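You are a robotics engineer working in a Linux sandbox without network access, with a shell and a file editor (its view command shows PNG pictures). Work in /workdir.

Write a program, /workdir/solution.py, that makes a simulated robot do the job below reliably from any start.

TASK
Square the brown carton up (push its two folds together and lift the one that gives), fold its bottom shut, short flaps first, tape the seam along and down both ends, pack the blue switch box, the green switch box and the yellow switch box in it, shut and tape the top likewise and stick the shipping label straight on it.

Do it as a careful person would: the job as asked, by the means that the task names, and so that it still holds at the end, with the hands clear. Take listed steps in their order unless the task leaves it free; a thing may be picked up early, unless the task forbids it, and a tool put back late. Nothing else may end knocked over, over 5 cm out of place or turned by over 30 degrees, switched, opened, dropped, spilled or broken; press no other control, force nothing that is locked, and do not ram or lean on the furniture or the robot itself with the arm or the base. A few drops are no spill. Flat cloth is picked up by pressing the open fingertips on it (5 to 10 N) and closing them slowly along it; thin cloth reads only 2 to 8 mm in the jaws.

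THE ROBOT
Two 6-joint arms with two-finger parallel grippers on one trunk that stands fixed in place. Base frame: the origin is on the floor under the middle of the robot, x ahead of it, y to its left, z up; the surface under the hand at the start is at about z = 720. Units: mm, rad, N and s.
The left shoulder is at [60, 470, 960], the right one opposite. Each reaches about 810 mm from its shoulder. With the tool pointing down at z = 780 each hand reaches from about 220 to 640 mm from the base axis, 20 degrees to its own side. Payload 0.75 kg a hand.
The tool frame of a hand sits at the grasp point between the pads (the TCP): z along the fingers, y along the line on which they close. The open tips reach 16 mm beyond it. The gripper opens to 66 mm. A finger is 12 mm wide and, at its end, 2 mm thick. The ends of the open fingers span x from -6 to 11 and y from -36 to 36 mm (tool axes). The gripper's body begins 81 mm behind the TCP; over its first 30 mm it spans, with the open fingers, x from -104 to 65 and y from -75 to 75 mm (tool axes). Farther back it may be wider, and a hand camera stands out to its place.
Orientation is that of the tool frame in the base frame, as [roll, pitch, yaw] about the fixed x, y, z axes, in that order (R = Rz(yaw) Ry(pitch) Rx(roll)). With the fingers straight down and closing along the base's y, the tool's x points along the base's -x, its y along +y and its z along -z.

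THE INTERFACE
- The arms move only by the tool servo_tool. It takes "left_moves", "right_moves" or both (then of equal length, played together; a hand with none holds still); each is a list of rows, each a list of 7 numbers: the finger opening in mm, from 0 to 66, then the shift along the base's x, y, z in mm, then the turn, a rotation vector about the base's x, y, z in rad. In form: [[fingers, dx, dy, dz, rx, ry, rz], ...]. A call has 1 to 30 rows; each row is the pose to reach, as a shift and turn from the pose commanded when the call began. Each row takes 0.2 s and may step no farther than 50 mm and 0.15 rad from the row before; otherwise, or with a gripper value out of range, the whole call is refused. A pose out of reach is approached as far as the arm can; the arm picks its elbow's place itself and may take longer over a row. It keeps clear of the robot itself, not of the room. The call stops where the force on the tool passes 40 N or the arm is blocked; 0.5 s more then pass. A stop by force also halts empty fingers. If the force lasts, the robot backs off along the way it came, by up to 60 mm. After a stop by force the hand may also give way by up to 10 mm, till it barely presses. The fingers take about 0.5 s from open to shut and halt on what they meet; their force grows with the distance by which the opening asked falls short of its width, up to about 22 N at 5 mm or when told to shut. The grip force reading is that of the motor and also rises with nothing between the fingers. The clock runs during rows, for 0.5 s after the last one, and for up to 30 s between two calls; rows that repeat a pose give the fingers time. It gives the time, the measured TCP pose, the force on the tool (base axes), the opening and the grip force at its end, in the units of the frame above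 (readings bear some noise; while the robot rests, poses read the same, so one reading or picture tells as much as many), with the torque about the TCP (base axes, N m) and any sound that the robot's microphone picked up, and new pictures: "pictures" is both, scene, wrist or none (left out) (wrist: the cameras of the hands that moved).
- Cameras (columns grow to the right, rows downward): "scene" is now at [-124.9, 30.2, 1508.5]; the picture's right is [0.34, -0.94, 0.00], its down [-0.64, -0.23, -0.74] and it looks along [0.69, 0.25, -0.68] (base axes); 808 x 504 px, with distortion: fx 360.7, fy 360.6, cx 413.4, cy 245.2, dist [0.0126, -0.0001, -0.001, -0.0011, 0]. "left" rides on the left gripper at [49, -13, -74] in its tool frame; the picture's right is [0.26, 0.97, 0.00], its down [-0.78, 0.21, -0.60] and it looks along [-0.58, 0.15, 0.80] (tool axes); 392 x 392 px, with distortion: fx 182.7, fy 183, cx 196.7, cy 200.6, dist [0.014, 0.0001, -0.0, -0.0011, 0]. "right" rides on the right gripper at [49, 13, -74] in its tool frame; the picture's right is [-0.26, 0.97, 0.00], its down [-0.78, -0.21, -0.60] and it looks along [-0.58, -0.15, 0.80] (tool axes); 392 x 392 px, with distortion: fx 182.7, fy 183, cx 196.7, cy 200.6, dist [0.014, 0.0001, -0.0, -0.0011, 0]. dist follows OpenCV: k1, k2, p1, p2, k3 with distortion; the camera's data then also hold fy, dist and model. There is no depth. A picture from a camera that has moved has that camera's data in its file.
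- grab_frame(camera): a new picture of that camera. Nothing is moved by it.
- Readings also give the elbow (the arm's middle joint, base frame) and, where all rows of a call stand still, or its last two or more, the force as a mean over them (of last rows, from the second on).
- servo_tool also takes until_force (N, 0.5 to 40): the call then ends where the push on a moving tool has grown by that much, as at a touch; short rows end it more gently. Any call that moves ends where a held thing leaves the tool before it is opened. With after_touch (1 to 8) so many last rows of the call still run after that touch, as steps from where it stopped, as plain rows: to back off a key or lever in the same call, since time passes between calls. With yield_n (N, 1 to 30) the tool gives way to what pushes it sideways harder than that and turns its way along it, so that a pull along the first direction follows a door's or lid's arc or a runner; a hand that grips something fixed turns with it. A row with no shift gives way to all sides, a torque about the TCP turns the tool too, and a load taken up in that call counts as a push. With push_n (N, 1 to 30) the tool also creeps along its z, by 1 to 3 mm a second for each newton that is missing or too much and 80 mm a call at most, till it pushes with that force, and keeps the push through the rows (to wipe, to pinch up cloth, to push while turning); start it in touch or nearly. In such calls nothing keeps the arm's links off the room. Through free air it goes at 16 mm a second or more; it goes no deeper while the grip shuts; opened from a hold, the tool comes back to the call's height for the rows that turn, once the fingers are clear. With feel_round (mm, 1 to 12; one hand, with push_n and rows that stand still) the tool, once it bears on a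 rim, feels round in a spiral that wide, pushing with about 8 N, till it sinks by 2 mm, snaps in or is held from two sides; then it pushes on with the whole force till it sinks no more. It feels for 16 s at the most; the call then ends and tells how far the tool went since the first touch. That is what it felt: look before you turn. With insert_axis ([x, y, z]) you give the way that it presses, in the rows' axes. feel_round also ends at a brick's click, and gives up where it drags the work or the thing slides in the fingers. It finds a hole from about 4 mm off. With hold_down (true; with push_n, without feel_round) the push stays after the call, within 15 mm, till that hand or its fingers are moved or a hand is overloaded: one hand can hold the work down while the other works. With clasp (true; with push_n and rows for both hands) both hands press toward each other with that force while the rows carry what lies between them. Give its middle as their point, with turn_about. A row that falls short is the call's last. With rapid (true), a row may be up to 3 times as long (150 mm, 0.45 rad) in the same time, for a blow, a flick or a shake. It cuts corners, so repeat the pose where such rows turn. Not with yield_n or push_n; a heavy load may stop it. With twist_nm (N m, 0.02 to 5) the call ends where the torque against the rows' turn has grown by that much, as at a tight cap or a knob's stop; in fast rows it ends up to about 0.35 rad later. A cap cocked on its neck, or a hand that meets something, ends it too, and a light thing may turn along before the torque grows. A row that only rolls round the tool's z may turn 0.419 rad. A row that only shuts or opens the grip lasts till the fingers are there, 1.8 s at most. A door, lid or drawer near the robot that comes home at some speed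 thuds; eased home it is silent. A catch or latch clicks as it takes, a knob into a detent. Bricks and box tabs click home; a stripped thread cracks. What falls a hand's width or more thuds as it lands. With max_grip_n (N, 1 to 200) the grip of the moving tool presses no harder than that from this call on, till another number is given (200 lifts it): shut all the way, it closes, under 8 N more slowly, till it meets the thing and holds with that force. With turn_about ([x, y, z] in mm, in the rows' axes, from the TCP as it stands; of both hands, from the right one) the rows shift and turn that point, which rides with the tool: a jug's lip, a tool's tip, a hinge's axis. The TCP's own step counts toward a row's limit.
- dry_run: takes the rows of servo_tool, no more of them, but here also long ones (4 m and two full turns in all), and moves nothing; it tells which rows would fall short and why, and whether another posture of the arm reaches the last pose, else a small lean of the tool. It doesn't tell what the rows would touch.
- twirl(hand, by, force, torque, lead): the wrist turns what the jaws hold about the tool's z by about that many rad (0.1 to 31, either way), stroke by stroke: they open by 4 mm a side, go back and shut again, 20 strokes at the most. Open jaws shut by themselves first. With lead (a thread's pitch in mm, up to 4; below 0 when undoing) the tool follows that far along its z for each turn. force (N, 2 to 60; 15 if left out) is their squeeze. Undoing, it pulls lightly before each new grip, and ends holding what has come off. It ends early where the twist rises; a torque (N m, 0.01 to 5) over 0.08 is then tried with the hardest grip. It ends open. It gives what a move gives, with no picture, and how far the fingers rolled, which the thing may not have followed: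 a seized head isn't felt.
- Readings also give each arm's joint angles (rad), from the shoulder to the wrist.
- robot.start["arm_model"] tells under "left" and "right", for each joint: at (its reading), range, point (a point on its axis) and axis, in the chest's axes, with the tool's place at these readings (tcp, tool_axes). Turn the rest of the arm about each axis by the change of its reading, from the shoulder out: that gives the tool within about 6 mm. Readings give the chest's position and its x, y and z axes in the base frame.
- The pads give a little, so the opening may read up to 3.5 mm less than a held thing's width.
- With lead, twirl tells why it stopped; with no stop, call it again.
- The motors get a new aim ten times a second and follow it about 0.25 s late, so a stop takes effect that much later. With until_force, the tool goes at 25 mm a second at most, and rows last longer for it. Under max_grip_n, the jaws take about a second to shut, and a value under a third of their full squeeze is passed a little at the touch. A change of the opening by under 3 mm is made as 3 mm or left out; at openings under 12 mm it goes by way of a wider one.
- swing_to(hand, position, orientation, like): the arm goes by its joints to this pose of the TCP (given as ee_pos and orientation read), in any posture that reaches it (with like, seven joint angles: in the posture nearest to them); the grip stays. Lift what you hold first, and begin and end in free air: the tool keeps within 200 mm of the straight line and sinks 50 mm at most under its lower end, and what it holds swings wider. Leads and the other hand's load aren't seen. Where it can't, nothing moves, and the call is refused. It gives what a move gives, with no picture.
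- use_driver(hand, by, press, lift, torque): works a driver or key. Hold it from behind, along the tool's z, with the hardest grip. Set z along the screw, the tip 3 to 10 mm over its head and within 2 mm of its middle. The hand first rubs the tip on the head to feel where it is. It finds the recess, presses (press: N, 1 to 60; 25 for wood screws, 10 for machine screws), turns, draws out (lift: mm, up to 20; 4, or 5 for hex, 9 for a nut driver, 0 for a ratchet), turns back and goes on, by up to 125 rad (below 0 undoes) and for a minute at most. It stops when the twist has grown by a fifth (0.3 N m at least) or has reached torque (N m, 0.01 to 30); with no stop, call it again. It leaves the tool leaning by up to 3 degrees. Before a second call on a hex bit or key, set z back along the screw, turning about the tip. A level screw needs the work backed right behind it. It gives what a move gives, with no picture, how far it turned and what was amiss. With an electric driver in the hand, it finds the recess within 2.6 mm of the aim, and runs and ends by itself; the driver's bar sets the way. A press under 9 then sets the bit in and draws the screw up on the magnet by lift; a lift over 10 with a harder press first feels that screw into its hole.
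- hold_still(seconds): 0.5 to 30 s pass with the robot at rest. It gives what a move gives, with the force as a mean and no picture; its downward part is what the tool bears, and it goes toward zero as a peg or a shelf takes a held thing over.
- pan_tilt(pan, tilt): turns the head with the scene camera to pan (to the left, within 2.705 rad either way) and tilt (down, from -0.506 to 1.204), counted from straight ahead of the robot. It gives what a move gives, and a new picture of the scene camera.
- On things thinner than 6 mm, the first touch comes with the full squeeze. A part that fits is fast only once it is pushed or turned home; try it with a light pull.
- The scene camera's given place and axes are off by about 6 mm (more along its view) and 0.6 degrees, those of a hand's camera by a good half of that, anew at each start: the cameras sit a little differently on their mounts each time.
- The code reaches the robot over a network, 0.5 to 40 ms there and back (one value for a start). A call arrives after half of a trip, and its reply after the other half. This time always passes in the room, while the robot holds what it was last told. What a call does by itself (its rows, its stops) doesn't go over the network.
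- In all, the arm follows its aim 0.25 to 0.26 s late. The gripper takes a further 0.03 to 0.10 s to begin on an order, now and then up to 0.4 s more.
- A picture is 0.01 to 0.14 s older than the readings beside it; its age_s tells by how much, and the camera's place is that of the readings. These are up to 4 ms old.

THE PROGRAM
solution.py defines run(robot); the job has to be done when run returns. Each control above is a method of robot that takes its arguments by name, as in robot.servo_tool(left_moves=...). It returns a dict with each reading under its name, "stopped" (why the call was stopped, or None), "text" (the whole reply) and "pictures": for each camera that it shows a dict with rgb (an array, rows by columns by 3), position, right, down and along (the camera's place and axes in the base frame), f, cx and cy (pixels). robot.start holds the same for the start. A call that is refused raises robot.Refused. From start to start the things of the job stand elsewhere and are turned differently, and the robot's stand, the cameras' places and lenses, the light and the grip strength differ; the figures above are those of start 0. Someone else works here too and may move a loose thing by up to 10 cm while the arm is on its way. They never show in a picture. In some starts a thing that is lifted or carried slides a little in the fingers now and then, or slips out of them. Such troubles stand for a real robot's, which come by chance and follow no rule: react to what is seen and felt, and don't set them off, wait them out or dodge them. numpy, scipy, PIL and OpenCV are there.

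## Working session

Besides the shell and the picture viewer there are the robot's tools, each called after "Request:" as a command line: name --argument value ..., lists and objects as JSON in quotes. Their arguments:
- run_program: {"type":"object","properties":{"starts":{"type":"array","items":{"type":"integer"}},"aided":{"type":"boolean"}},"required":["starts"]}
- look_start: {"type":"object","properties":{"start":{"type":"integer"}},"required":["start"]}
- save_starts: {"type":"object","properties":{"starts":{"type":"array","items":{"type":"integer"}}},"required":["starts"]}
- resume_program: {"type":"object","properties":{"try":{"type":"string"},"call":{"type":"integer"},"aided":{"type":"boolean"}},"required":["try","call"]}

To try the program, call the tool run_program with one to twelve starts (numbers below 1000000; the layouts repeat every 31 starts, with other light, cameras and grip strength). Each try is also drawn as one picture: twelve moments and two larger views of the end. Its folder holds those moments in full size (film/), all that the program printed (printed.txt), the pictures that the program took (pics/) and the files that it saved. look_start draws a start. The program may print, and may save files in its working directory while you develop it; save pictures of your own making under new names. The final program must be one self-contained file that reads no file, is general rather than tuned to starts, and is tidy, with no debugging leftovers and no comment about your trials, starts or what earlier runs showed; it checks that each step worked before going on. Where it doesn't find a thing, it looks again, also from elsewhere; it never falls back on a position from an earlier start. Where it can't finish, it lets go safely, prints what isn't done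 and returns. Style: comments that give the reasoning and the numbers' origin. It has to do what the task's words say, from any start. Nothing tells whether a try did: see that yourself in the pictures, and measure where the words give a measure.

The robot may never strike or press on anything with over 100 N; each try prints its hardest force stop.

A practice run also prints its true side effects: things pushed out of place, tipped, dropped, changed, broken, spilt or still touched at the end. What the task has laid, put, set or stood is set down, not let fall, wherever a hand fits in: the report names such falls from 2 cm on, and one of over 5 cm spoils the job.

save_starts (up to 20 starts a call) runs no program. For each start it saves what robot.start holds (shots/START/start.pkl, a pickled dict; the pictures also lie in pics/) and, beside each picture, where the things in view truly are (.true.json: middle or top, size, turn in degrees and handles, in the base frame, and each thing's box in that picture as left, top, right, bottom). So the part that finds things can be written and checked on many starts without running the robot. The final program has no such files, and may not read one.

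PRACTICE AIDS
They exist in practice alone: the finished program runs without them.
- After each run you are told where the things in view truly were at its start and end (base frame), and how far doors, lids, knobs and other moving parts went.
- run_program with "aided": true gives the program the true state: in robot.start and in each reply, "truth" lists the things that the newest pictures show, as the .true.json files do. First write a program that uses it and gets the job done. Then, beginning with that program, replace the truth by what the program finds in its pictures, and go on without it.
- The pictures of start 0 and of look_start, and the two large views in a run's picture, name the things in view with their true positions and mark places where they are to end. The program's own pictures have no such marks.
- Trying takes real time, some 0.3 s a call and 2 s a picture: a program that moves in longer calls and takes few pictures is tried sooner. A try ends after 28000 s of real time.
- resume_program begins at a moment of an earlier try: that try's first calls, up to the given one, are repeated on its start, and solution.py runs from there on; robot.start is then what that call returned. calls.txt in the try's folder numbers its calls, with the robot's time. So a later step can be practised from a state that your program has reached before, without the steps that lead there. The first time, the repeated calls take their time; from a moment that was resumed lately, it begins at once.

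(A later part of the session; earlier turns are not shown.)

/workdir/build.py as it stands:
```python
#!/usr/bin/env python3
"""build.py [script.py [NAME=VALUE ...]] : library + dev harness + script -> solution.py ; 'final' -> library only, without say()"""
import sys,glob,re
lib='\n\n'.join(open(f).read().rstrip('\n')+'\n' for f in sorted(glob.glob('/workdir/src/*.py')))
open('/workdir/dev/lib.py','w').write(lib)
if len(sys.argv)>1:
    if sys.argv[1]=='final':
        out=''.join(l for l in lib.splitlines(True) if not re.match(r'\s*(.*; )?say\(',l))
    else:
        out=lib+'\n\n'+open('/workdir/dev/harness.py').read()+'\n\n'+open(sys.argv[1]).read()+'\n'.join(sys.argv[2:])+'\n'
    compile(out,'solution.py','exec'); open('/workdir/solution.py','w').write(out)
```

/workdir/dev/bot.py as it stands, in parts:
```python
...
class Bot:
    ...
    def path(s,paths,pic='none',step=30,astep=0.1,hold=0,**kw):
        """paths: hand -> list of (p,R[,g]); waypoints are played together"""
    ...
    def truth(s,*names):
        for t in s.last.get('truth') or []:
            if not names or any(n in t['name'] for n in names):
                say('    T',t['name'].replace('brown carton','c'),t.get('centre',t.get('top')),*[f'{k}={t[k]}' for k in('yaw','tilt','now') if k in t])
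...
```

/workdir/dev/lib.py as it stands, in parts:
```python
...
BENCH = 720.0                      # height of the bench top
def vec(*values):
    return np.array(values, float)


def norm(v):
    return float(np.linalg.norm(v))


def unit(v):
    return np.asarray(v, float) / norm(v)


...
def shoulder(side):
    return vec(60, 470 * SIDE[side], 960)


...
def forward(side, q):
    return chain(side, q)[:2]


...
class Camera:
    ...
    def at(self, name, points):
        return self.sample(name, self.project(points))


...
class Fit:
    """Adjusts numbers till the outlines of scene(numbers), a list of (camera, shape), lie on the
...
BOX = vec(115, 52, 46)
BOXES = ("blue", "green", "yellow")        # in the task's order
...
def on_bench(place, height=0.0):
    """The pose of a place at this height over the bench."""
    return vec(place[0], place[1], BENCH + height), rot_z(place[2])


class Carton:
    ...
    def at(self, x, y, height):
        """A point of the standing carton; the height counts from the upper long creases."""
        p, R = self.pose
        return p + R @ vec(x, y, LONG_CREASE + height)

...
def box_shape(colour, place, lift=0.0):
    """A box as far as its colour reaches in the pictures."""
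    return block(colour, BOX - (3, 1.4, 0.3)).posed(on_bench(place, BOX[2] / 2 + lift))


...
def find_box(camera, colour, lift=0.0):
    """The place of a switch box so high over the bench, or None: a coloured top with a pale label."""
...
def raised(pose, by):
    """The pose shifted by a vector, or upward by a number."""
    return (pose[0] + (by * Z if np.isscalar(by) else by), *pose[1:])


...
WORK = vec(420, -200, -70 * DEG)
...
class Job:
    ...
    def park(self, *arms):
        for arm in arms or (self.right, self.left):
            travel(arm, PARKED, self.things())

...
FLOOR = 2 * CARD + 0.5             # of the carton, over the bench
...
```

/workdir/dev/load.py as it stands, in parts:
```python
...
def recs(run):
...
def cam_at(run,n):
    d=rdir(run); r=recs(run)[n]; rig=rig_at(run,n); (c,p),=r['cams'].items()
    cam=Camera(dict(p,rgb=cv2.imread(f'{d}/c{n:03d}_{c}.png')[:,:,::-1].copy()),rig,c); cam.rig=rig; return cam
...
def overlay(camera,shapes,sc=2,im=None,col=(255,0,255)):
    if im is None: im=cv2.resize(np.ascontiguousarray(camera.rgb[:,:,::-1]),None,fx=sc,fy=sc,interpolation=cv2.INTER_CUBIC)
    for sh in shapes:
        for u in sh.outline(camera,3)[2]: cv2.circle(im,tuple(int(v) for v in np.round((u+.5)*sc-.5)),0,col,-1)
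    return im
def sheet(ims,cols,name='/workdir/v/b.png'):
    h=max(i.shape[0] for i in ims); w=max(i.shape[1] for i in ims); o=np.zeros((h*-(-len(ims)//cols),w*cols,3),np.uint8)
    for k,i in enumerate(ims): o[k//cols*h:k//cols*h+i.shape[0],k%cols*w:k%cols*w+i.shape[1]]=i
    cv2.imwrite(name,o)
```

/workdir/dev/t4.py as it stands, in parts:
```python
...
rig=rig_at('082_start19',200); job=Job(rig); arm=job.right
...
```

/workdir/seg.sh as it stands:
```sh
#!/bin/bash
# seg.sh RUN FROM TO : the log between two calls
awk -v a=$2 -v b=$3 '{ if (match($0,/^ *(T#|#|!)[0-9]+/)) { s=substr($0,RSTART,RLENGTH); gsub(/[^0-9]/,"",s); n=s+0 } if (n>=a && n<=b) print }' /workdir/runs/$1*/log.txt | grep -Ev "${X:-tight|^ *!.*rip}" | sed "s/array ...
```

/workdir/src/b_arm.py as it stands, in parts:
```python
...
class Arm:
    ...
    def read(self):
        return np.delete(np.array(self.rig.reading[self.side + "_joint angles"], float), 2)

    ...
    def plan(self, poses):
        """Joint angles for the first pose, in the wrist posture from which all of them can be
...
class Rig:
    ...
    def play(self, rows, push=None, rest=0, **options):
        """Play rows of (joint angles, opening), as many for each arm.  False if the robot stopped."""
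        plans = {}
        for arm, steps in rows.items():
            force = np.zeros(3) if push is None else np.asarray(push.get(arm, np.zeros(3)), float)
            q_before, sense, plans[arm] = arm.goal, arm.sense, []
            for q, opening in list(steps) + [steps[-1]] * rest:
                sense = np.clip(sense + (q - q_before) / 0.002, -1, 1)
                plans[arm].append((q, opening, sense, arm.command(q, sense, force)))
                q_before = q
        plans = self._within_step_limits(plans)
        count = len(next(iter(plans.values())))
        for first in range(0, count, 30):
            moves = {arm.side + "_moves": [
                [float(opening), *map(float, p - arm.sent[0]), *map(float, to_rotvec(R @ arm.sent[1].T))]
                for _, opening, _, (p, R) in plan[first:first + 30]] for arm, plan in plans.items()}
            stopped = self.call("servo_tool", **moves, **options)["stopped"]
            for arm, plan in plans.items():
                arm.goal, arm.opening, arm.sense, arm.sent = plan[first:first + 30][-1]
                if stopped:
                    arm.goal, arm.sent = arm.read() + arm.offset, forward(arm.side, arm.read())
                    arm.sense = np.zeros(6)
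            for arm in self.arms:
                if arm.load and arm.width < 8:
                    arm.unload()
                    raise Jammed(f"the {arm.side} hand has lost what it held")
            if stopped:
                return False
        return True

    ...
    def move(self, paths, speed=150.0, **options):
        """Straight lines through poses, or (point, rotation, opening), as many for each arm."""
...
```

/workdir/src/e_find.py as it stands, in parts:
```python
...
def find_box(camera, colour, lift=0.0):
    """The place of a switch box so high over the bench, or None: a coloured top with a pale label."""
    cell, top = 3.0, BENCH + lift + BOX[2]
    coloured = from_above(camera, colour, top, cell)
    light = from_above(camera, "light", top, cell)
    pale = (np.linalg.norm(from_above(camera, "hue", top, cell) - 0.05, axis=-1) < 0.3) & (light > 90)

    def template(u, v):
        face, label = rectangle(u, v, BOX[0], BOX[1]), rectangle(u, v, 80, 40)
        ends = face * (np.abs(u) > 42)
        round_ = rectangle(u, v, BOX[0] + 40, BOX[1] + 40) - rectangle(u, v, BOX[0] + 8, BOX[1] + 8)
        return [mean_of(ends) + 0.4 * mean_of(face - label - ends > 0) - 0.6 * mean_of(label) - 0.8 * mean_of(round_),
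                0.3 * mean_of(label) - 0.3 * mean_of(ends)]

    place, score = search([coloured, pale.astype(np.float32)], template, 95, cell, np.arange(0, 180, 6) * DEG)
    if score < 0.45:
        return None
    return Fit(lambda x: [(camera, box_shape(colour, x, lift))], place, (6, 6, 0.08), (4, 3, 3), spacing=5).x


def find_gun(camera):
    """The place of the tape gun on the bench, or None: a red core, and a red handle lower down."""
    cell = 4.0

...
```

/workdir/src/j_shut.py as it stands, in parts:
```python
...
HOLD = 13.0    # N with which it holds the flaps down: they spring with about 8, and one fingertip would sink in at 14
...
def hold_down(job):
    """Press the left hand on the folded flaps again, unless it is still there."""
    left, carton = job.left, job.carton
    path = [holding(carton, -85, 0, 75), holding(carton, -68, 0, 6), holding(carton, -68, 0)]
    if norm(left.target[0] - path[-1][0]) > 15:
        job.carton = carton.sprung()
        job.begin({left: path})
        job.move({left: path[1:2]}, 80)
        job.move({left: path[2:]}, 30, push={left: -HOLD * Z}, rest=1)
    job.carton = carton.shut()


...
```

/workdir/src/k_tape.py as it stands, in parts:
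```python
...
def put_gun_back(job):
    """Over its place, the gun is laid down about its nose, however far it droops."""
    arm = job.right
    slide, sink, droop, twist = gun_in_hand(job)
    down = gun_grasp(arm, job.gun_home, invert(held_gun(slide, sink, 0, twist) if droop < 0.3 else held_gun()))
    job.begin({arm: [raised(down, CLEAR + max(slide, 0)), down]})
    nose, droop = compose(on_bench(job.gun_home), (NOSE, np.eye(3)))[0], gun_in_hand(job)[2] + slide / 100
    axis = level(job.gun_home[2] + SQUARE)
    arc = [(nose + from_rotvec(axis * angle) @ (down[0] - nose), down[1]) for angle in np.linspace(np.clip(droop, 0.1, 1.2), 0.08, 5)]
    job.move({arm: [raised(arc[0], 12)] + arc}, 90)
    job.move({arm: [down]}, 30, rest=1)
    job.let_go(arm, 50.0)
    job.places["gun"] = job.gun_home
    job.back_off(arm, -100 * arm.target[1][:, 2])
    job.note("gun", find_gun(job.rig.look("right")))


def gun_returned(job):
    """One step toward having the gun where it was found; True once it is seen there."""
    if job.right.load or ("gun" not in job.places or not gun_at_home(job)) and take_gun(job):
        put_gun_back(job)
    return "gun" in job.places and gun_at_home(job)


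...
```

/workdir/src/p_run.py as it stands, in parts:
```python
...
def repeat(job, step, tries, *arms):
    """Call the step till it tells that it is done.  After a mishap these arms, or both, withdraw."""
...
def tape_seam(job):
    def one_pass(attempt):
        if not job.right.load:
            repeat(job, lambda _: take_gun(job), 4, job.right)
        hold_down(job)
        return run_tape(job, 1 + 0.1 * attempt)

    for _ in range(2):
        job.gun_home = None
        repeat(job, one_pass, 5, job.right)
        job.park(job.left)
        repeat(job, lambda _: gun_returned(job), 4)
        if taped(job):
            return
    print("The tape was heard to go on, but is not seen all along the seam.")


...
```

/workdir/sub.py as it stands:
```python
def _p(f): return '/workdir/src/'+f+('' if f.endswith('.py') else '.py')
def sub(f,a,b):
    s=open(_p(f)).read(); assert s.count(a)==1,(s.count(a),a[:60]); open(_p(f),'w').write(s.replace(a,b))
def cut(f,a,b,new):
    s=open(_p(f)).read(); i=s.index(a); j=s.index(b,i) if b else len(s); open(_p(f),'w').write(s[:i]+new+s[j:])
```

```bash
cd /workdir && python3 build.py && cat src/c_vision.py | head -120; cd dev && python3 - <<'E'
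from load import *
run='093_start98'
ims=[]
for n in (283,287,290,297):
    c=cam_at(run,n); print(n,c.name,[ (k,c.rig.truth[k]['centre']) for k in ('blue','green','yellow') if k in c.rig.truth]); p=find_box(c,'blue'); print(p)
    ims.append(overlay(c,[box_shape('blue',p)] if p is not None else [],sc=1 if c.name=='scene' else 1))
sheet(ims,2)
E
```

```text
# ----------------------------------------------------------------------------------------------
# Seeing.  Things are sets of blocks of known size; their outlines are fitted to colour edges.
# ----------------------------------------------------------------------------------------------
# Colour as (log R/G, log G/B), which shading hardly changes, and its spread over lights and cameras.
HUES = {"carton": ((0.22, 0.37), 0.13), "blue": ((-0.62, -0.68), 0.38), "green": ((-0.95, 0.62), 0.42),
        "yellow": ((0.22, 1.3), 0.5), "red": ((1.0, 0.12), 0.38), "roll": ((0.42, 0.72), 0.2)}


class Camera:
    """A picture and where it was taken from."""

    def __init__(self, picture, rig, name):
        self.name, self.rgb, self.maps = name, picture["rgb"], {}
        self.focal, self.centre = vec(picture["f"], picture["fy"]), vec(picture["cx"], picture["cy"])
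        self.lens = np.array(picture["dist"], float)
        u, _, v = np.linalg.svd(np.column_stack([picture["right"], picture["down"], picture["along"]]))
        self.given = (np.array(picture["position"], float), u @ v)
        if name == "scene":
            self.place(rig.head)
        else:
            arm = getattr(rig, name)
            self.joints = arm.read()
            self.in_tool = compose(invert(forward(name, self.joints)), self.given)
            self.place(arm.mount, arm.offset)

    def place(self, error, offset=None):
        """Put the camera where these errors of its mount and of the arm's joints have it."""
        p, R = self.given if offset is None else self.in_tool
        self.p, self.R = p + error[:3], from_rotvec(error[3:]) @ R
        if offset is not None:
            self.p, self.R = compose(forward(self.name, self.joints + offset), (self.p, self.R))
        return self

    def _distort(self, xy):
        x, y, (k1, k2, p1, p2, k3) = xy[..., 0], xy[..., 1], self.lens
        r2 = np.minimum(x * x + y * y, 9)
        gain = 1 + r2 * (k1 + r2 * (k2 + r2 * k3))
        return np.stack([x * gain + 2 * p1 * x * y + p2 * (r2 + 2 * x * x),
                         y * gain + 2 * p2 * x * y + p1 * (r2 + 2 * y * y)], -1)

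    def project(self, points):
        local = (np.asarray(points, float) - self.p) @ self.R
        return self._distort(local[..., :2] / np.maximum(local[..., 2:], 1e-3)) * self.focal + self.centre

    def rays(self, pixels):
        wanted = (np.asarray(pixels, float) - self.centre) / self.focal
        xy = wanted
        for _ in range(4):
            xy = xy + wanted - self._distort(xy)
        return np.concatenate([xy, np.ones_like(xy[..., :1])], -1) @ self.R.T

    def shows(self, pixels, rim=3):
        size = vec(*self.rgb.shape[1::-1])
        return ((pixels >= rim) & (pixels <= size - 1 - rim)).all(-1)

    def map(self, name):
        """Brightness ("light"), or how like a named colour each pixel is, from 0 to 1."""
        if name not in self.maps:
            if name == "light":
                result = self.rgb.max(2)
            elif name == "white":          # measured against the brightest patches in view
                light = cv2.GaussianBlur(self.rgb.min(2).astype(np.float32), (0, 0), 0.6)
                result = np.clip(light / np.percentile(light, 90), 0, 1.2)
            elif name == "votes":          # for brown or against; black, the robot in the way, has none
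                result = (2 * np.clip(1.3 * self.map("carton"), 0, 1) - 1) * (self.map("light") > 80)
            elif name == "pink":           # red, even where its gloss mirrors a lamp
                result = np.clip(self.map("hue") @ np.float32((4, -3)), 0, 1)
            elif name == "hue":
                logs = np.log(cv2.GaussianBlur(self.rgb.astype(np.float32), (0, 0), 0.6) + 8)
                result = logs[..., :2] - logs[..., 1:]
            else:
                hue, spread = HUES[name]
                away = self.map("hue") - np.float32(hue)
                if name == "yellow":           # only too little blue sets it apart from brown
                    away = np.dstack([2.5 * away[..., 0], np.minimum(away[..., 1], 0)])
                result = np.clip(1.2 - np.linalg.norm(away, axis=-1) / (2 * spread), 0, 1)
            self.maps[name] = result.astype(np.float32)
        return self.maps[name]

    def sample(self, name, pixels):
        pixels = np.clip(pixels, -10, 2000).astype(np.float32)
        flat = pixels.ndim == 2
        values = cv2.remap(self.map(name), pixels[None] if flat else pixels, None, cv2.INTER_LINEAR)
        return values[0] if flat else values

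    def at(self, name, points):
        return self.sample(name, self.project(points))


class Shape:
    """Blocks of one colour: centres, and axes as columns that are half a side long."""

    def __init__(self, colour, centres, axes):
        self.colour, self.centres, self.axes = colour, np.array(centres, float), np.array(axes, float)

    def posed(self, pose):
        return Shape(self.colour, pose[0] + self.centres @ pose[1].T, pose[1] @ self.axes)

    def points(self, block, local):
        return self.centres[block] + np.einsum("nij,nj->ni", self.axes[block], local)

    def depth(self, origin, rays):
        """How far along each ray the shape is met; infinite where it is missed."""
        back = np.linalg.inv(self.axes)
        start = np.einsum("nij,nj->ni", back, origin - self.centres)
        way = np.einsum("nij,mj->mni", back, rays)
        way = np.where(np.abs(way) < 1e-12, 1e-12, way)
        a, b = (-1 - start) / way, (1 - start) / way
        enter, leave = np.minimum(a, b).max(-1), np.maximum(a, b).min(-1)
        return np.where((enter < leave) & (enter > 0), enter, np.inf).min(1)

    def distance(self, points):
        """From each point to the nearest block; below 0 inside it."""
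        half = np.linalg.norm(self.axes, axis=1)
        local = np.einsum("nij,...ni->...nj", self.axes / half[:, None], points[..., None, :] - self.centres)
        beyond = np.abs(local) - half
        return (np.linalg.norm(np.maximum(beyond, 0), axis=-1) + np.minimum(beyond.max(-1), 0)).min(-1)

    def outline(self, camera, spacing=8.0):
        """Points of the outline in the picture: their block, place in it, pixel and outward normal."""
283 scene [('blue', [599.0, -358.0, 743.0]), ('green', [352.0, 57.0, 743.0]), ('yellow', [353.0, 150.0, 743.0])]
[ 560.1 -451.2    1.1]
287 right [('blue', [599.0, -358.0, 743.0]), ('green', [352.0, 57.0, 743.0]), ('yellow', [353.0, 150.0, 743.0])]
None
290 right [('blue', [599.0, -358.0, 743.0]), ('green', [352.0, 57.0, 743.0]), ('yellow', [353.0, 150.0, 743.0])]
None
297 scene [('blue', [599.0, -358.0, 743.0]), ('green', [352.0, 57.0, 743.0]), ('yellow', [353.0, 150.0, 743.0])]
[ 560.  -451.3    1.1]
```

View /workdir/v/b.png

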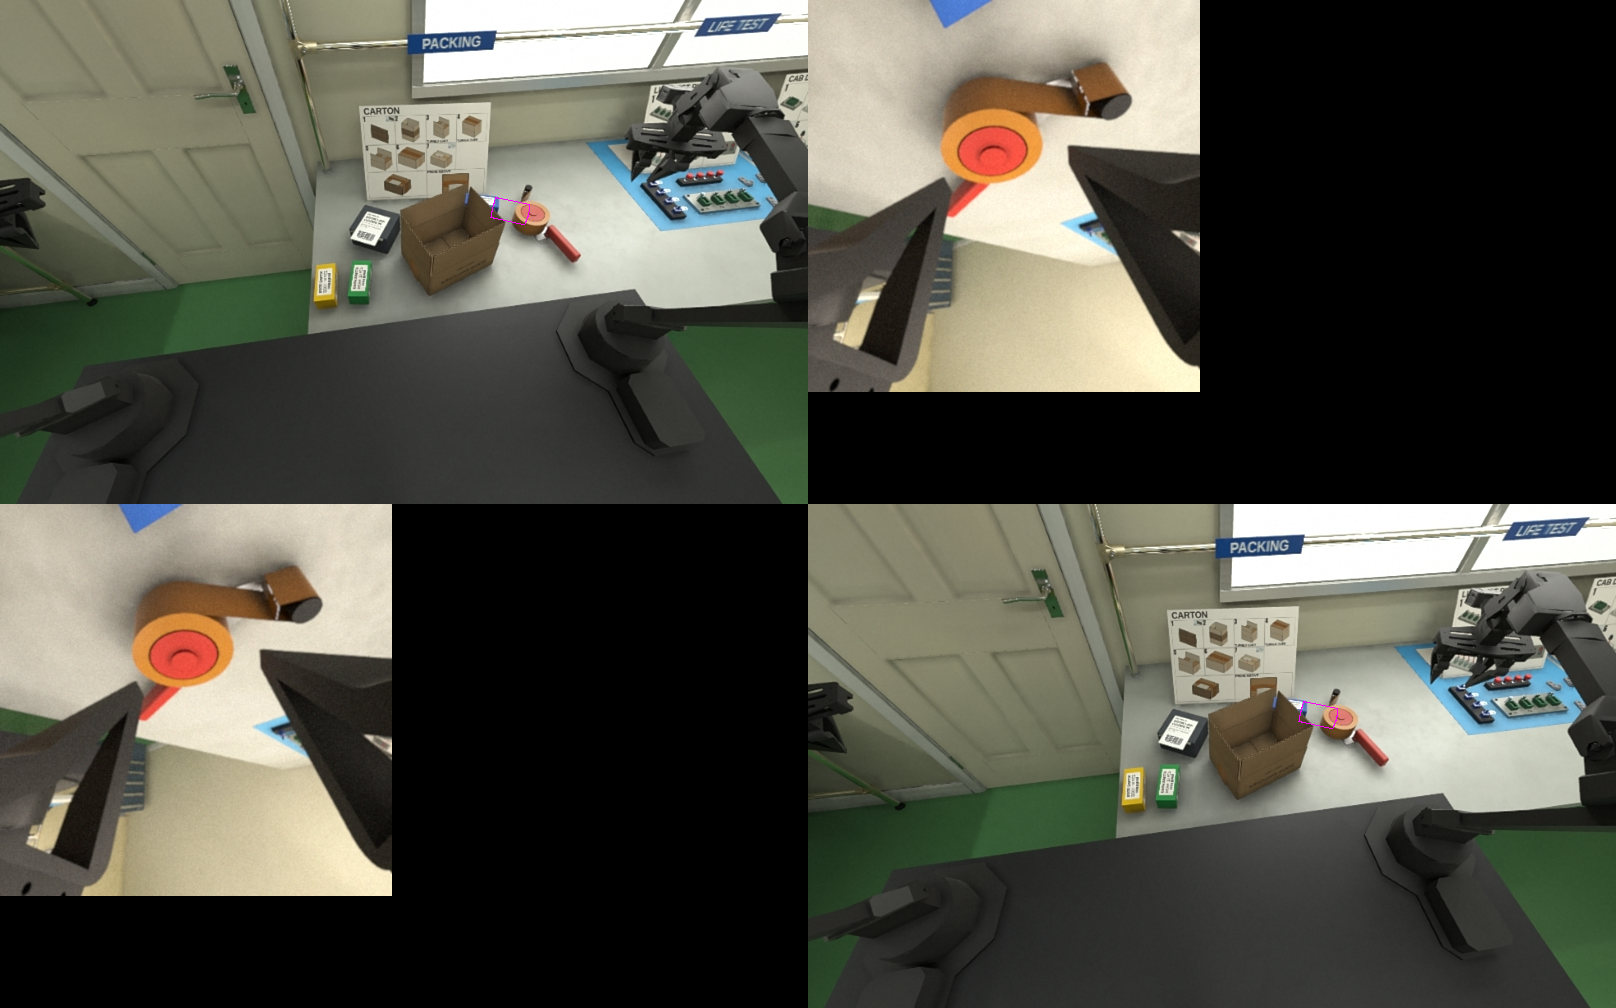

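```bash
cd /workdir && ./seg.sh 093_start93 429 450 | cut -c1-130; ./seg.sh 093_start103 256 282 | cut -c1-130; cd dev; python3 - <<'E'
from load import *
for run,a,b in (('093_start93',429,449),('093_start103',256,280)):
    R=recs(run)
    for n in range(a,b):
        r=R[n]; t=[t for t in r.get('truth') or [] if t['name']=='tape gun']
        g=r['reading']
        print(n,r['what'][:5],r['where'][-22:],round(g['time_s'],1),np.round(g['right_ee_pos']),round(g['right_grip_width']),[(x['centre'],x['yaw'],x['tilt']) for x in t])
E
```

```text
 T#429 91 b 90 90 90 90 t 90 90 90 90 @ 402 -189 772 y-67 t90 
 shut? [ 408.1 -185. -67.1] 0.81 -2.1691632841127557
== STEP 8 taping the top call 429
#431 take_gun.begin R 444 -505 856 e 3 -2 0 a0 F -1 -0 1 w50 | 
 T#432 91 b ? ? ? ? t 90 90 90 90 @ 402 -189 772 
 T#433 91 b ? ? ? ? t 90 90 90 90 @ 402 -189 772 
 gun place [ 507.3 -469.8 7.6] [1.0, 1.0]
#434 epeat.take_gun R 440 -505 786 e 1 1 0 a0 F 0 0 2 w50 | 
 T#435 91 b ? ? ? ? t 90 90 90 90 @ 402 -189 772 
 gun place [ 507.4 -470. 7.8] [1.0, 1.0]
#436 epeat.take_gun R 439 -507 736 e 0 -1 -0 a0 F 0 -0 1 w50 | 
#437 epeat.take_gun R 439 -507 735 e 0 -1 -1 a0 F 1 -1 4 w22 | 
#438 e_gun.back_off R 441 -507 939 e 1 -1 3 a1 F 0 -0 -7 w22 | 
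 T#439 91 b ? ? ? ? t 90 90 90 90 @ ? 
 gun [ 0.5 -1.5 8.1 -0.5] 59
 !440 heard: thud
 !440 stopped in row 19 (right hand): the held thing left the tool; the commanded pose is now the measured one
 TROUBLE the right hand has lost what it held
#441 ithdraw.let_go R 497 -540 1030 e 1 -0 1 a0 F 1 -0 -2 w14 | 
#442 epeat.withdraw R 484 -541 1037 e 2 0 6 a1 F 2 -1 -1 w14 | 
#443 epeat.withdraw R 469 -543 1041 e 2 0 7 a1 F 2 -1 0 w14 | 
#444 epeat.withdraw R 450 -545 1044 e 2 1 6 a1 F 4 -0 -1 w14 | 
 T#447 91 b ? ? ? ? t 84 90 84 ? @ ? 
 TROUBLE the tape gun's place is out of reach
 TROUBLE the tape gun's place is out of reach
 TROUBLE the tape gun's place is out of reach
 TROUBLE the tape gun's place is out of reach
 TROUBLE the tape gun's place is out of reach
 TROUBLE the tape gun's place is out of reach
 TROUBLE the tape gun's place is out of reach
 TROUBLE the tape gun's place is out of reach
 TROUBLE the tape gun's place is out of reach
 TROUBLE the tape gun's place is out of reach
 TROUBLE the tape gun's place is out of reach
 TROUBLE the tape gun's place is out of reach
 TROUBLE the tape gun's place is out of reach
 TROUBLE the tape gun's place is out of reach
 TROUBLE the tape gun's place is out of reach
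 TROUBLE the tape gun's place is out of reach
 TROUBLE the tape gun's place is out of reach
 TROUBLE the tape gun's place is out of reach
 TROUBLE the tape gun's place is out of reach
 TROUBLE the tape gun's place is out of reach
GAVE UP the tape gun's place is out of reach
#448 ithdraw.let_go L 388 -135 855 e 7 -10 24 a3 F 1 0 -0 w66 | 
#449 e_off.withdraw L 390 -136 916 e 8 -11 39 a4 F 1 -1 -3 w66 | 
#450 e_off.withdraw L 389 -137 961 e 7 -12 39 a4 F 0 -1 -2 w66 | 
 T#256 91 b 90 90 90 90 t 1 0 1 ? @ 421 -204 851 y-67 t90 
 shut? [ 416.8 -208.3 -66.9] 0.84 0.724536658732859
== STEP 4 taping the bottom call 256
#258 take_gun.begin R 388 -505 854 e 0 3 -2 a0 F 0 -0 1 w50 | 
 T#259 91 b 90 90 90 90 t 1 0 ? 0 @ ? y-67 t90 
 T#260 91 b 90 90 90 90 t 1 0 ? 0 @ ? y-67 t90 
 gun place [ 456.6 -474.8 7.2] [1.0, 1.0]
#261 epeat.take_gun R 388 -509 785 e 0 1 -1 a0 F 1 0 2 w50 | 
 T#262 91 b 90 90 90 90 t 1 0 ? 0 @ ? y-67 t90 
 gun place [ 456.7 -476. 7.4] [0.99, 1.0]
#263 epeat.take_gun R 387 -510 735 e -1 1 -1 a0 F 1 -0 1 w50 | 
#264 epeat.take_gun R 387 -510 735 e -1 1 -1 a0 F 1 -0 2 w22 | 
#265 e_gun.back_off R 390 -513 937 e 2 -1 1 a0 F 1 1 -6 w22 | 
 T#266 91 b 90 90 90 90 t 1 0 ? ? @ ? y-67 t90 
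 gun [ 0.2 1.8 1.2 -0.4] 36
 !267 heard: thud
 !267 stopped in row 5 (right hand): the held thing left the tool; the commanded pose is now the measured one
 TROUBLE the right hand has lost what it held
#268 ithdraw.let_go R 460 -569 935 e 1 -1 1 a0 F 0 -0 -0 w14 | 
#269 epeat.withdraw R 462 -570 985 e 3 -2 7 a1 F 1 -0 -2 w14 | 
#270 epeat.withdraw R 461 -569 1029 e 2 -1 6 a1 F 1 -1 -2 w14 | 
#271 epeat.withdraw R 461 -570 1089 e 2 -1 5 a1 F -1 -1 -3 w14 | 
 T#274 91 b 84 90 84 ? t 1 0 ? ? @ ? y-67 t90 
#276 take_gun.begin R 497 -581 854 e 3 -1 -2 a0 F -3 2 1 w50 | 
 T#277 91 b 83 89 83 ? t 1 0 ? ? @ ? y-67 t90 
 T#278 91 b 83 89 83 ? t 1 0 ? ? @ ? y-67 t90 
 gun place [ 531.6 -515.3 42.5] [0.99, 1.0]
#279 epeat.take_gun R 496 -581 785 e 0 3 -1 a0 F 0 -0 2 w50 | 
 T#280 91 b 82 89 82 ? t 1 0 ? ? @ ? y-67 t90 
 gun place [ 532.3 -515.7 42.7] [0.98, 1.0]
#281 epeat.take_gun R 494 -581 733 e -3 3 -3 a1 F -2 1 2 w50 | 
#282 epeat.take_gun R 496 -582 733 e -1 2 -3 a0 F -3 1 2 w22 | 
429 grab_ step.flaps_are_shut 792.3 [ 294. -566. 1078.] 66 []
430 servo begin.travel 797.4 [ 430. -509.  871.] 66 []
431 servo take_gun.begin 798.3 [ 432. -509.  871.] 50 []
432 grab_ repeat.take_gun 798.3 [ 432. -509.  871.] 50 []
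433 grab_ repeat.take_gun 798.3 [ 432. -509.  871.] 50 []
434 servo repeat.take_gun 799.6 [ 428. -507.  801.] 50 []
435 grab_ repeat.take_gun 799.6 [ 428. -507.  801.] 50 []
436 servo repeat.take_gun 801.3 [ 428. -508.  751.] 50 []
437 servo repeat.take_gun 802.6 [ 428. -508.  751.] 22 []
438 servo take_gun.back_off 805.7 [ 429. -513.  953.] 22 []
439 grab_ ready_gun.gun_in_hand 805.7 [ 429. -513.  953.] 22 []
440 servo begin.travel 811.0 [ 478. -532. 1020.] 0 []
441 servo withdraw.let_go 812.0 [ 478. -532. 1021.] 14 []
442 servo repeat.withdraw 812.7 [ 465. -534. 1028.] 14 []
443 servo repeat.withdraw 813.4 [ 451. -536. 1030.] 14 []
444 servo repeat.withdraw 814.3 [ 431. -539. 1034.] 14 []
445 swing withdraw.resync 815.1 [ 429. -537. 1029.] 14 []
446 servo park.travel 819.8 [ 294. -566. 1078.] 14 []
447 grab_ take_gun.search 819.8 [ 294. -566. 1078.] 14 []
448 servo withdraw.let_go 821.4 [ 294. -565. 1080.] 14 []
256 grab_ step.flaps_are_shut 541.9 [ 312. -546. 1086.] 66 []
257 servo begin.travel 547.0 [ 393. -500.  873.] 66 []
258 servo take_gun.begin 548.0 [ 392. -500.  872.] 50 []
259 grab_ repeat.take_gun 548.0 [ 392. -500.  872.] 50 []
260 grab_ repeat.take_gun 548.0 [ 392. -500.  872.] 50 []
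261 servo repeat.take_gun 549.5 [ 392. -506.  803.] 50 []
262 grab_ repeat.take_gun 549.5 [ 392. -506.  803.] 50 []
263 servo repeat.take_gun 551.1 [ 391. -510.  753.] 50 []
264 servo repeat.take_gun 552.4 [ 391. -511.  753.] 22 []
265 servo take_gun.back_off 555.6 [ 393. -505.  956.] 22 []
266 grab_ ready_gun.gun_in_hand 555.6 [ 393. -505.  956.] 22 []
267 servo begin.travel 558.3 [ 455. -564.  950.] 0 []
268 servo withdraw.let_go 559.2 [ 456. -565.  951.] 14 []
269 servo repeat.withdraw 560.4 [ 458. -564. 1001.] 14 []
270 servo repeat.withdraw 561.5 [ 458. -562. 1046.] 14 []
271 servo repeat.withdraw 562.8 [ 457. -560. 1106.] 14 []
272 swing withdraw.resync 563.6 [ 457. -560. 1106.] 14 []
273 servo park.travel 568.0 [ 311. -547. 1086.] 14 []
274 grab_ take_gun.search 568.0 [ 311. -547. 1086.] 14 []
275 servo begin.travel 572.8 [ 500. -579.  874.] 14 []
276 servo take_gun.begin 573.8 [ 501. -580.  873.] 50 []
277 grab_ repeat.take_gun 573.8 [ 501. -580.  873.] 50 []
278 grab_ repeat.take_gun 573.8 [ 501. -580.  873.] 50 []
279 servo repeat.take_gun 575.2 [ 501. -581.  803.] 50 []
```

```bash
cd /workdir && python3 - <<'E'
from sub import *
sub('b_arm.py','''                arm.goal, arm.opening, arm.sense, arm.sent = plan[first:first + 30][-1]
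                if stopped:
                    arm.goal, arm.sent = arm.read() + arm.offset, forward(arm.side, arm.read())
                    arm.sense = np.zeros(6)
            for arm in self.arms:
''','''                arm.goal, arm.opening, arm.sense, arm.sent = plan[first:first + 30][-1]
            for arm in self.arms if stopped else ():       # a stop leaves both arms where they are
                arm.goal = arm.read() + arm.offset if arm in plans else arm.goal
                arm.sent, arm.sense = forward(arm.side, arm.read()), np.zeros(6)
            for arm in self.arms:
''')
sub('j_shut.py','''    """Press the left hand on the folded flaps again, unless it is still there."""''','''    """Press the left hand on the folded flaps again."""''')
sub('j_shut.py','''        job.move({left: path[1:2]}, 80)
        job.move({left: path[2:]}, 30, push={left: -HOLD * Z}, rest=1)
''','''        job.move({left: path[1:2]}, 80)
    job.move({left: path[2:]}, 30, push={left: -HOLD * Z}, rest=1)
''')
sub('p_run.py','''        job.park(job.left)
        repeat(job, lambda _: gun_returned(job), 4)
''','''        repeat(job, lambda _: gun_returned(job), 6)
''')
sub('k_tape.py','''    if job.right.load or ("gun" not in''','''    job.park(job.left)
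    if job.right.load or ("gun" not in''')
sub('k_tape.py','''    job.move({arm: [raised(arc[0], 12)] + arc}, 90)
    job.move({arm: [down]}, 30, rest=1)
''','''    # Far off, the hand cannot get over the nose; it then lays the gun down nearer, and slides it home.
    arcs = [[raised(pose, near * unit(shoulder("right") - down[0]) * (1, 1, 0)) for pose in [raised(arc[0], 12)] + arc] for near in (0, 25, 50, 75, 100)]
    job.move({arm: next((arc for arc in arcs if arm.plan(arc)[1] > 0.03), arcs[-1])}, 90)
    job.move({arm: [down]}, 30, rest=1)
''')
E
cd dev; python3 - <<'E'
from load import *
import glob
# both-end colouring of found boxes, true against false finds
def ends(cam,colour,place,lift):
    p,R=on_bench(place,BOX[2]+lift)
    return [float(cam.at(colour,p+np.array([(s*u,v,0) for u in (46,50,54) for v in range(-20,21,5)])@R.T).mean()) for s in (1,-1)]
good=[];ins=[]
for d in sorted(glob.glob('/workdir/runs/093_*'))+sorted(glob.glob('/workdir/runs/09[12]_*')):
    run=d.split('/')[-1]; R=recs(run); k=0
    for n,r in R.items():
        if r['what']!='grab_frame': continue
        inside='look_inside' in r['where']
        if not(inside or 'look_round' in r['where']): continue
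        k+=1
        if not inside and (k%4 or k>24): continue
        cam=cam_at(run,n)
        for c in BOXES:
            t=cam.rig.truth.get(c); lift=FLOOR*inside
            p=find_box(cam,c,lift)
            if p is None or t is None: continue
            if inside and not norm(vec(*t['centre'][:2])-WORK[:2])<130: continue
            e=norm(p[:2]-t['centre'][:2]); m=min(ends(cam,c,p,lift))
            if e>12: print('off',run,n,c,round(e),round(m,2),inside)
            else: (ins if inside else good).append((round(m,2),run[4:],n,c))
print(len(good),sorted(good)[:8]); print(len(ins),sorted(ins)[:8])
E
```

```text
off 093_start100 340 green 20 0.0 False
off 093_start100 379 green 20 0.0 False
off 093_start100 379 yellow 15 0.26 False
off 093_start102 334 green 14 0.0 False
off 093_start94 269 blue 757 0.0 False
off 093_start94 300 blue 817 0.0 False
off 093_start94 334 blue 823 0.0 False
off 093_start94 334 green 15 0.0 False
off 093_start94 372 blue 823 0.0 False
off 093_start94 372 green 14 0.0 False
off 093_start94 372 yellow 13 0.31 False
off 093_start96 224 blue 97 0.0 False
off 093_start97 409 green 16 0.0 False
off 093_start98 283 blue 101 0.0 False
off 093_start98 306 blue 101 0.0 False
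off 093_start98 340 blue 101 0.0 False
off 091_start43 96 green 12 0.48 False
off 091_start43 294 green 13 0.48 False
off 091_start48 455 yellow 72 0.38 True
180 [(0.0, 'start101', 264, 'blue'), (0.0, 'start101', 330, 'green'), (0.0, 'start101', 369, 'green'), (0.0, 'start102', 268, 'blue'), (0.0, 'start48', 331, 'blue'), (0.0, 'start48', 404, 'green'), (0.0, 'start48', 436, 'green'), (0.0, 'start97', 344, 'blue')]
144 [(0.03, 'start101', 373, 'blue'), (0.05, 'start101', 333, 'blue'), (0.05, 'start93', 373, 'blue'), (0.07, 'start43', 416, 'blue'), (0.07, 'start93', 355, 'blue'), (0.07, 'start93', 394, 'blue'), (0.08, 'start101', 352, 'blue'), (0.08, 'start43', 376, 'blue')]
```

```bash
cd /workdir && python3 - <<'E'
from sub import *
sub('e_find.py','''    if score < 0.45:
        return None
    return Fit(lambda x: [(camera, box_shape(colour, x, lift))], place, (6, 6, 0.08), (4, 3, 3), spacing=5).x
''','''    if score < 0.45:
        return None
    place = Fit(lambda x: [(camera, box_shape(colour, x, lift))], place, (6, 6, 0.08), (4, 3, 3), spacing=5).x
    # On the bench, one coloured end and the pale bench beside it would pass for a box.
    p, R = on_bench(place, top - BENCH)
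    ends = camera.at(colour, p + np.array([[(s * u, v, 0) for u in (46, 50, 54) for v in range(-20, 21, 5)] for s in (1, -1)]) @ R.T)
    return place if lift or ends.mean(1).min() > 0.3 else None
''')
E
python3 build.py; cd dev; ls ../shots | wc -l; python3 - <<'E'
from load import *
import glob
def ends(cam,colour,place,lift):
    p,R=on_bench(place,BOX[2]+lift)
    return [float(cam.at(colour,p+np.array([(s*u,v,0) for u in (46,50,54) for v in range(-20,21,5)])@R.T).mean()) for s in (1,-1)]
o=[]
for d in sorted(glob.glob('/workdir/runs/09[0123]_*'))+sorted(glob.glob('/workdir/runs/08[2-9]_*')):
    run=d.split('/')[-1]
    try: R=recs(run)
    except Exception: continue
    ns=[n for n,r in R.items() if r['what']=='grab_frame' and 'look_round' in r['where'] and n<60]
    if not ns: continue
    cam=cam_at(run,ns[0])
    for c in BOXES:
        p=find_box(cam,c)
        o.append((0 if p is None else round(min(ends(cam,c,p,0)),2),run,c))
print(len(o),sorted(o)[:12])
E
cat ../src/g_survey.py | sed -n 1,109p
```

```text
31
90 [(0.45, '093_start93', 'blue'), (0.52, '092_start72', 'blue'), (0.53, '091_start34', 'blue'), (0.53, '091_start43', 'blue'), (0.53, '093_start103', 'blue'), (0.54, '092_start69', 'blue'), (0.55, '093_start97', 'blue'), (0.57, '082_start19', 'blue'), (0.57, '093_start104', 'blue'), (0.59, '091_start31', 'blue'), (0.59, '092_start70', 'blue'), (0.6, '092_start31', 'blue')]
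# ----------------------------------------------------------------------------------------------
# The survey.  The hands are up to 6 degrees and 2 cm from where they read, so each first looks at
# the carton and the boxes from all sides; the errors are those that make all pictures agree.
# ----------------------------------------------------------------------------------------------
HEAD = {"pan": -0.15, "tilt": 0.9}                 # shows all of the bench that the hands reach
# Azimuth from the shoulder's, dip, roll and distance: a set in which no two errors look alike.
VIEWS = ((-50, 50, -80, 440), (50, 70, 80, 340), (-25, 90, 80, 340), (50, 110, 80, 340),
         (25, 110, 0, 260), (-50, 110, -80, 340), (50, 70, 40, 440), (-25, 70, -80, 340))
VIEW_SPOT = {"left": vec(400, 70, BENCH), "right": vec(410, -170, BENCH)}
CAMERA_AT, CAMERA_ALONG = vec(49, 0, -74), vec(-0.58, 0, 0.81)
FINGER_ENDS = np.array([[(x, y, TIP[2]) for x in (-3, 8.5)] for y in (-OPEN / 2, OPEN / 2)])      # their corners
JOINT_SPREAD = vec(1.5, 0.7, 0.7, 2.5, 1.5, 2.5) * DEG
HEAD_SPREAD = np.r_[[6.0] * 3, [0.5 * DEG] * 3]


def viewing(spot, R, distance):
    """The pose with this rotation whose camera looks at the spot."""
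    return spot - R @ (CAMERA_AT + distance * CAMERA_ALONG), R


def find_parts(camera):
    places = {colour: find_box(camera, colour) for colour in BOXES}
    places["carton"] = find_flat_carton(camera)
    return {name: place for name, place in places.items() if place is not None}


def part_shape(name, place):
    return flat_shape(place) if name == "carton" else box_shape(name, place)


def take_views(rig, arm):
    spot, s, views = VIEW_SPOT[arm.side], SIDE[arm.side], []
    for azimuth, dip, roll, distance in VIEWS:
        R = aim(heading(spot - shoulder(arm.side)) / DEG + s * azimuth, dip, s * roll)
        rig.swing({arm: inverse(arm.side, *viewing(spot, R, distance))}, rest=1)
        views.append(rig.look(arm.side))
    rig.swing({arm: PARKED})
    return views


def find_mount(cameras):
    """What is known of a hand's errors before the things are looked at, and how surely.  Where its
    camera sits shows in the open fingers' ends, which alone are dark in all its pictures."""
    light = np.percentile([camera.map("light") for camera in cameras], 85, axis=0).astype(np.float32)
    dark = cv2.resize(cv2.GaussianBlur(light, (0, 0), 0.5), None, fx=4, fy=4) < 0.5 * np.median(light)
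    dark = (np.argwhere(cv2.morphologyEx(dark.astype(np.uint8), cv2.MORPH_OPEN, np.ones((7, 7))))[:, ::-1] + 0.5) / 4 - 0.5
    camera, given = cameras[0], np.mean([camera.in_tool[0] for camera in cameras], 0)

    def ends(shift):
        camera.p, camera.R = given + shift, camera.in_tool[1]
        return camera.project(FINGER_ENDS)

    # Each finger is measured by how far it reaches in directions from inward to forward.
    expected = ends(np.zeros(3)).mean(1)
    across = heading(expected[1] - expected[0])
    ways = [np.array([level(inward + s * turn * DEG)[:2] for turn in (0, 20, 40, 60)]).T for inward, s in ((across, -1), (across + np.pi, 1))]
    fingers = [dark[np.linalg.norm(dark - end, axis=1) < 50] for end in expected]
    shift, spread = np.zeros(3), 4.0
    if min(map(len, fingers)):
        reaches = [(finger @ way).max(0) for finger, way in zip(fingers, ways)]
        fit = least_squares(lambda x: np.ravel([(end @ way).max(0) for end, way in zip(ends(x), ways)]) - np.ravel(reaches), shift)
        say('   mount',fit.x,round(np.abs(fit.fun).max(),1))
        if np.abs(fit.fun).max() < 2:
            shift, spread = fit.x, 0.4
    return np.r_[np.zeros(6), shift, np.zeros(3)], np.r_[JOINT_SPREAD, [spread] * 3, [0.3 * DEG] * 3]


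def calibrate(rig, scene, views, places):
    """Fit the cameras' and joints' errors together with the places of the things."""
    shapes = [part_shape(*item) for item in places.items()]
    priors, spreads = zip(*(find_mount(views[side]) for side in SIDE))
    errors = [Fit(lambda x: [(camera.place(x[6:], x[:6]), shape) for camera in views[side] for shape in shapes],
                  prior, spread, (40, 28, 20, 14, 10), spacing=14).x for side, prior, spread in zip(SIDE, priors, spreads)]

    def everything(x):
        cameras = [scene.place(x[:6])] + [camera.place(x[at + 6:at + 12], x[at:at + 6])
                                          for side, at in (("left", 6), ("right", 18)) for camera in views[side]]
        shapes = [part_shape(name, place) for name, place in zip(places, x[30:].reshape(-1, 3))]
        return [(camera, shape) for camera in cameras for shape in shapes]

    seen = np.concatenate(list(places.values()))
    fit = Fit(everything, np.concatenate([np.zeros(6), *errors, seen]), np.concatenate([HEAD_SPREAD, *spreads, [30, 30, 0.1] * len(places)]),
              (12, 8, 6, 4, 3), prior=np.concatenate([np.zeros(6), *priors, seen]))
    rig.head = fit.x[:6]
    for arm, error in zip(rig.arms, (fit.x[6:18], fit.x[18:30])):
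        arm.goal = arm.goal - arm.offset + error[:6]
        arm.offset, arm.mount = error[:6], error[6:]
    return fit, dict(zip(places, fit.x[30:].reshape(-1, 3)))


def survey(rig):
    for arm in rig.arms:
        rig.resync(arm)
    rig.swing({arm: PARKED for arm in rig.arms})
    rig.call("pan_tilt", **HEAD)
    after = find_parts(rig.look())
    for _ in range(3):
        before, views = after, {arm.side: take_views(rig, arm) for arm in rig.arms}
        scene = rig.look()
        after = find_parts(scene)
        # Only what lay still all the while is of use.
        still = {name: place for name, place in after.items()
                 if name in before and norm(place[:2] - before[name][:2]) < 3}
        if "carton" in still:
            fit, places = calibrate(rig, scene, views, still)
            if fit.share > 0.4:
                say("   survey",round(fit.share,2),fit.x[6:12]/DEG,fit.x[18:24]/DEG)
                return places
    raise Failed("the hands' cameras could not be matched with the head's")
```

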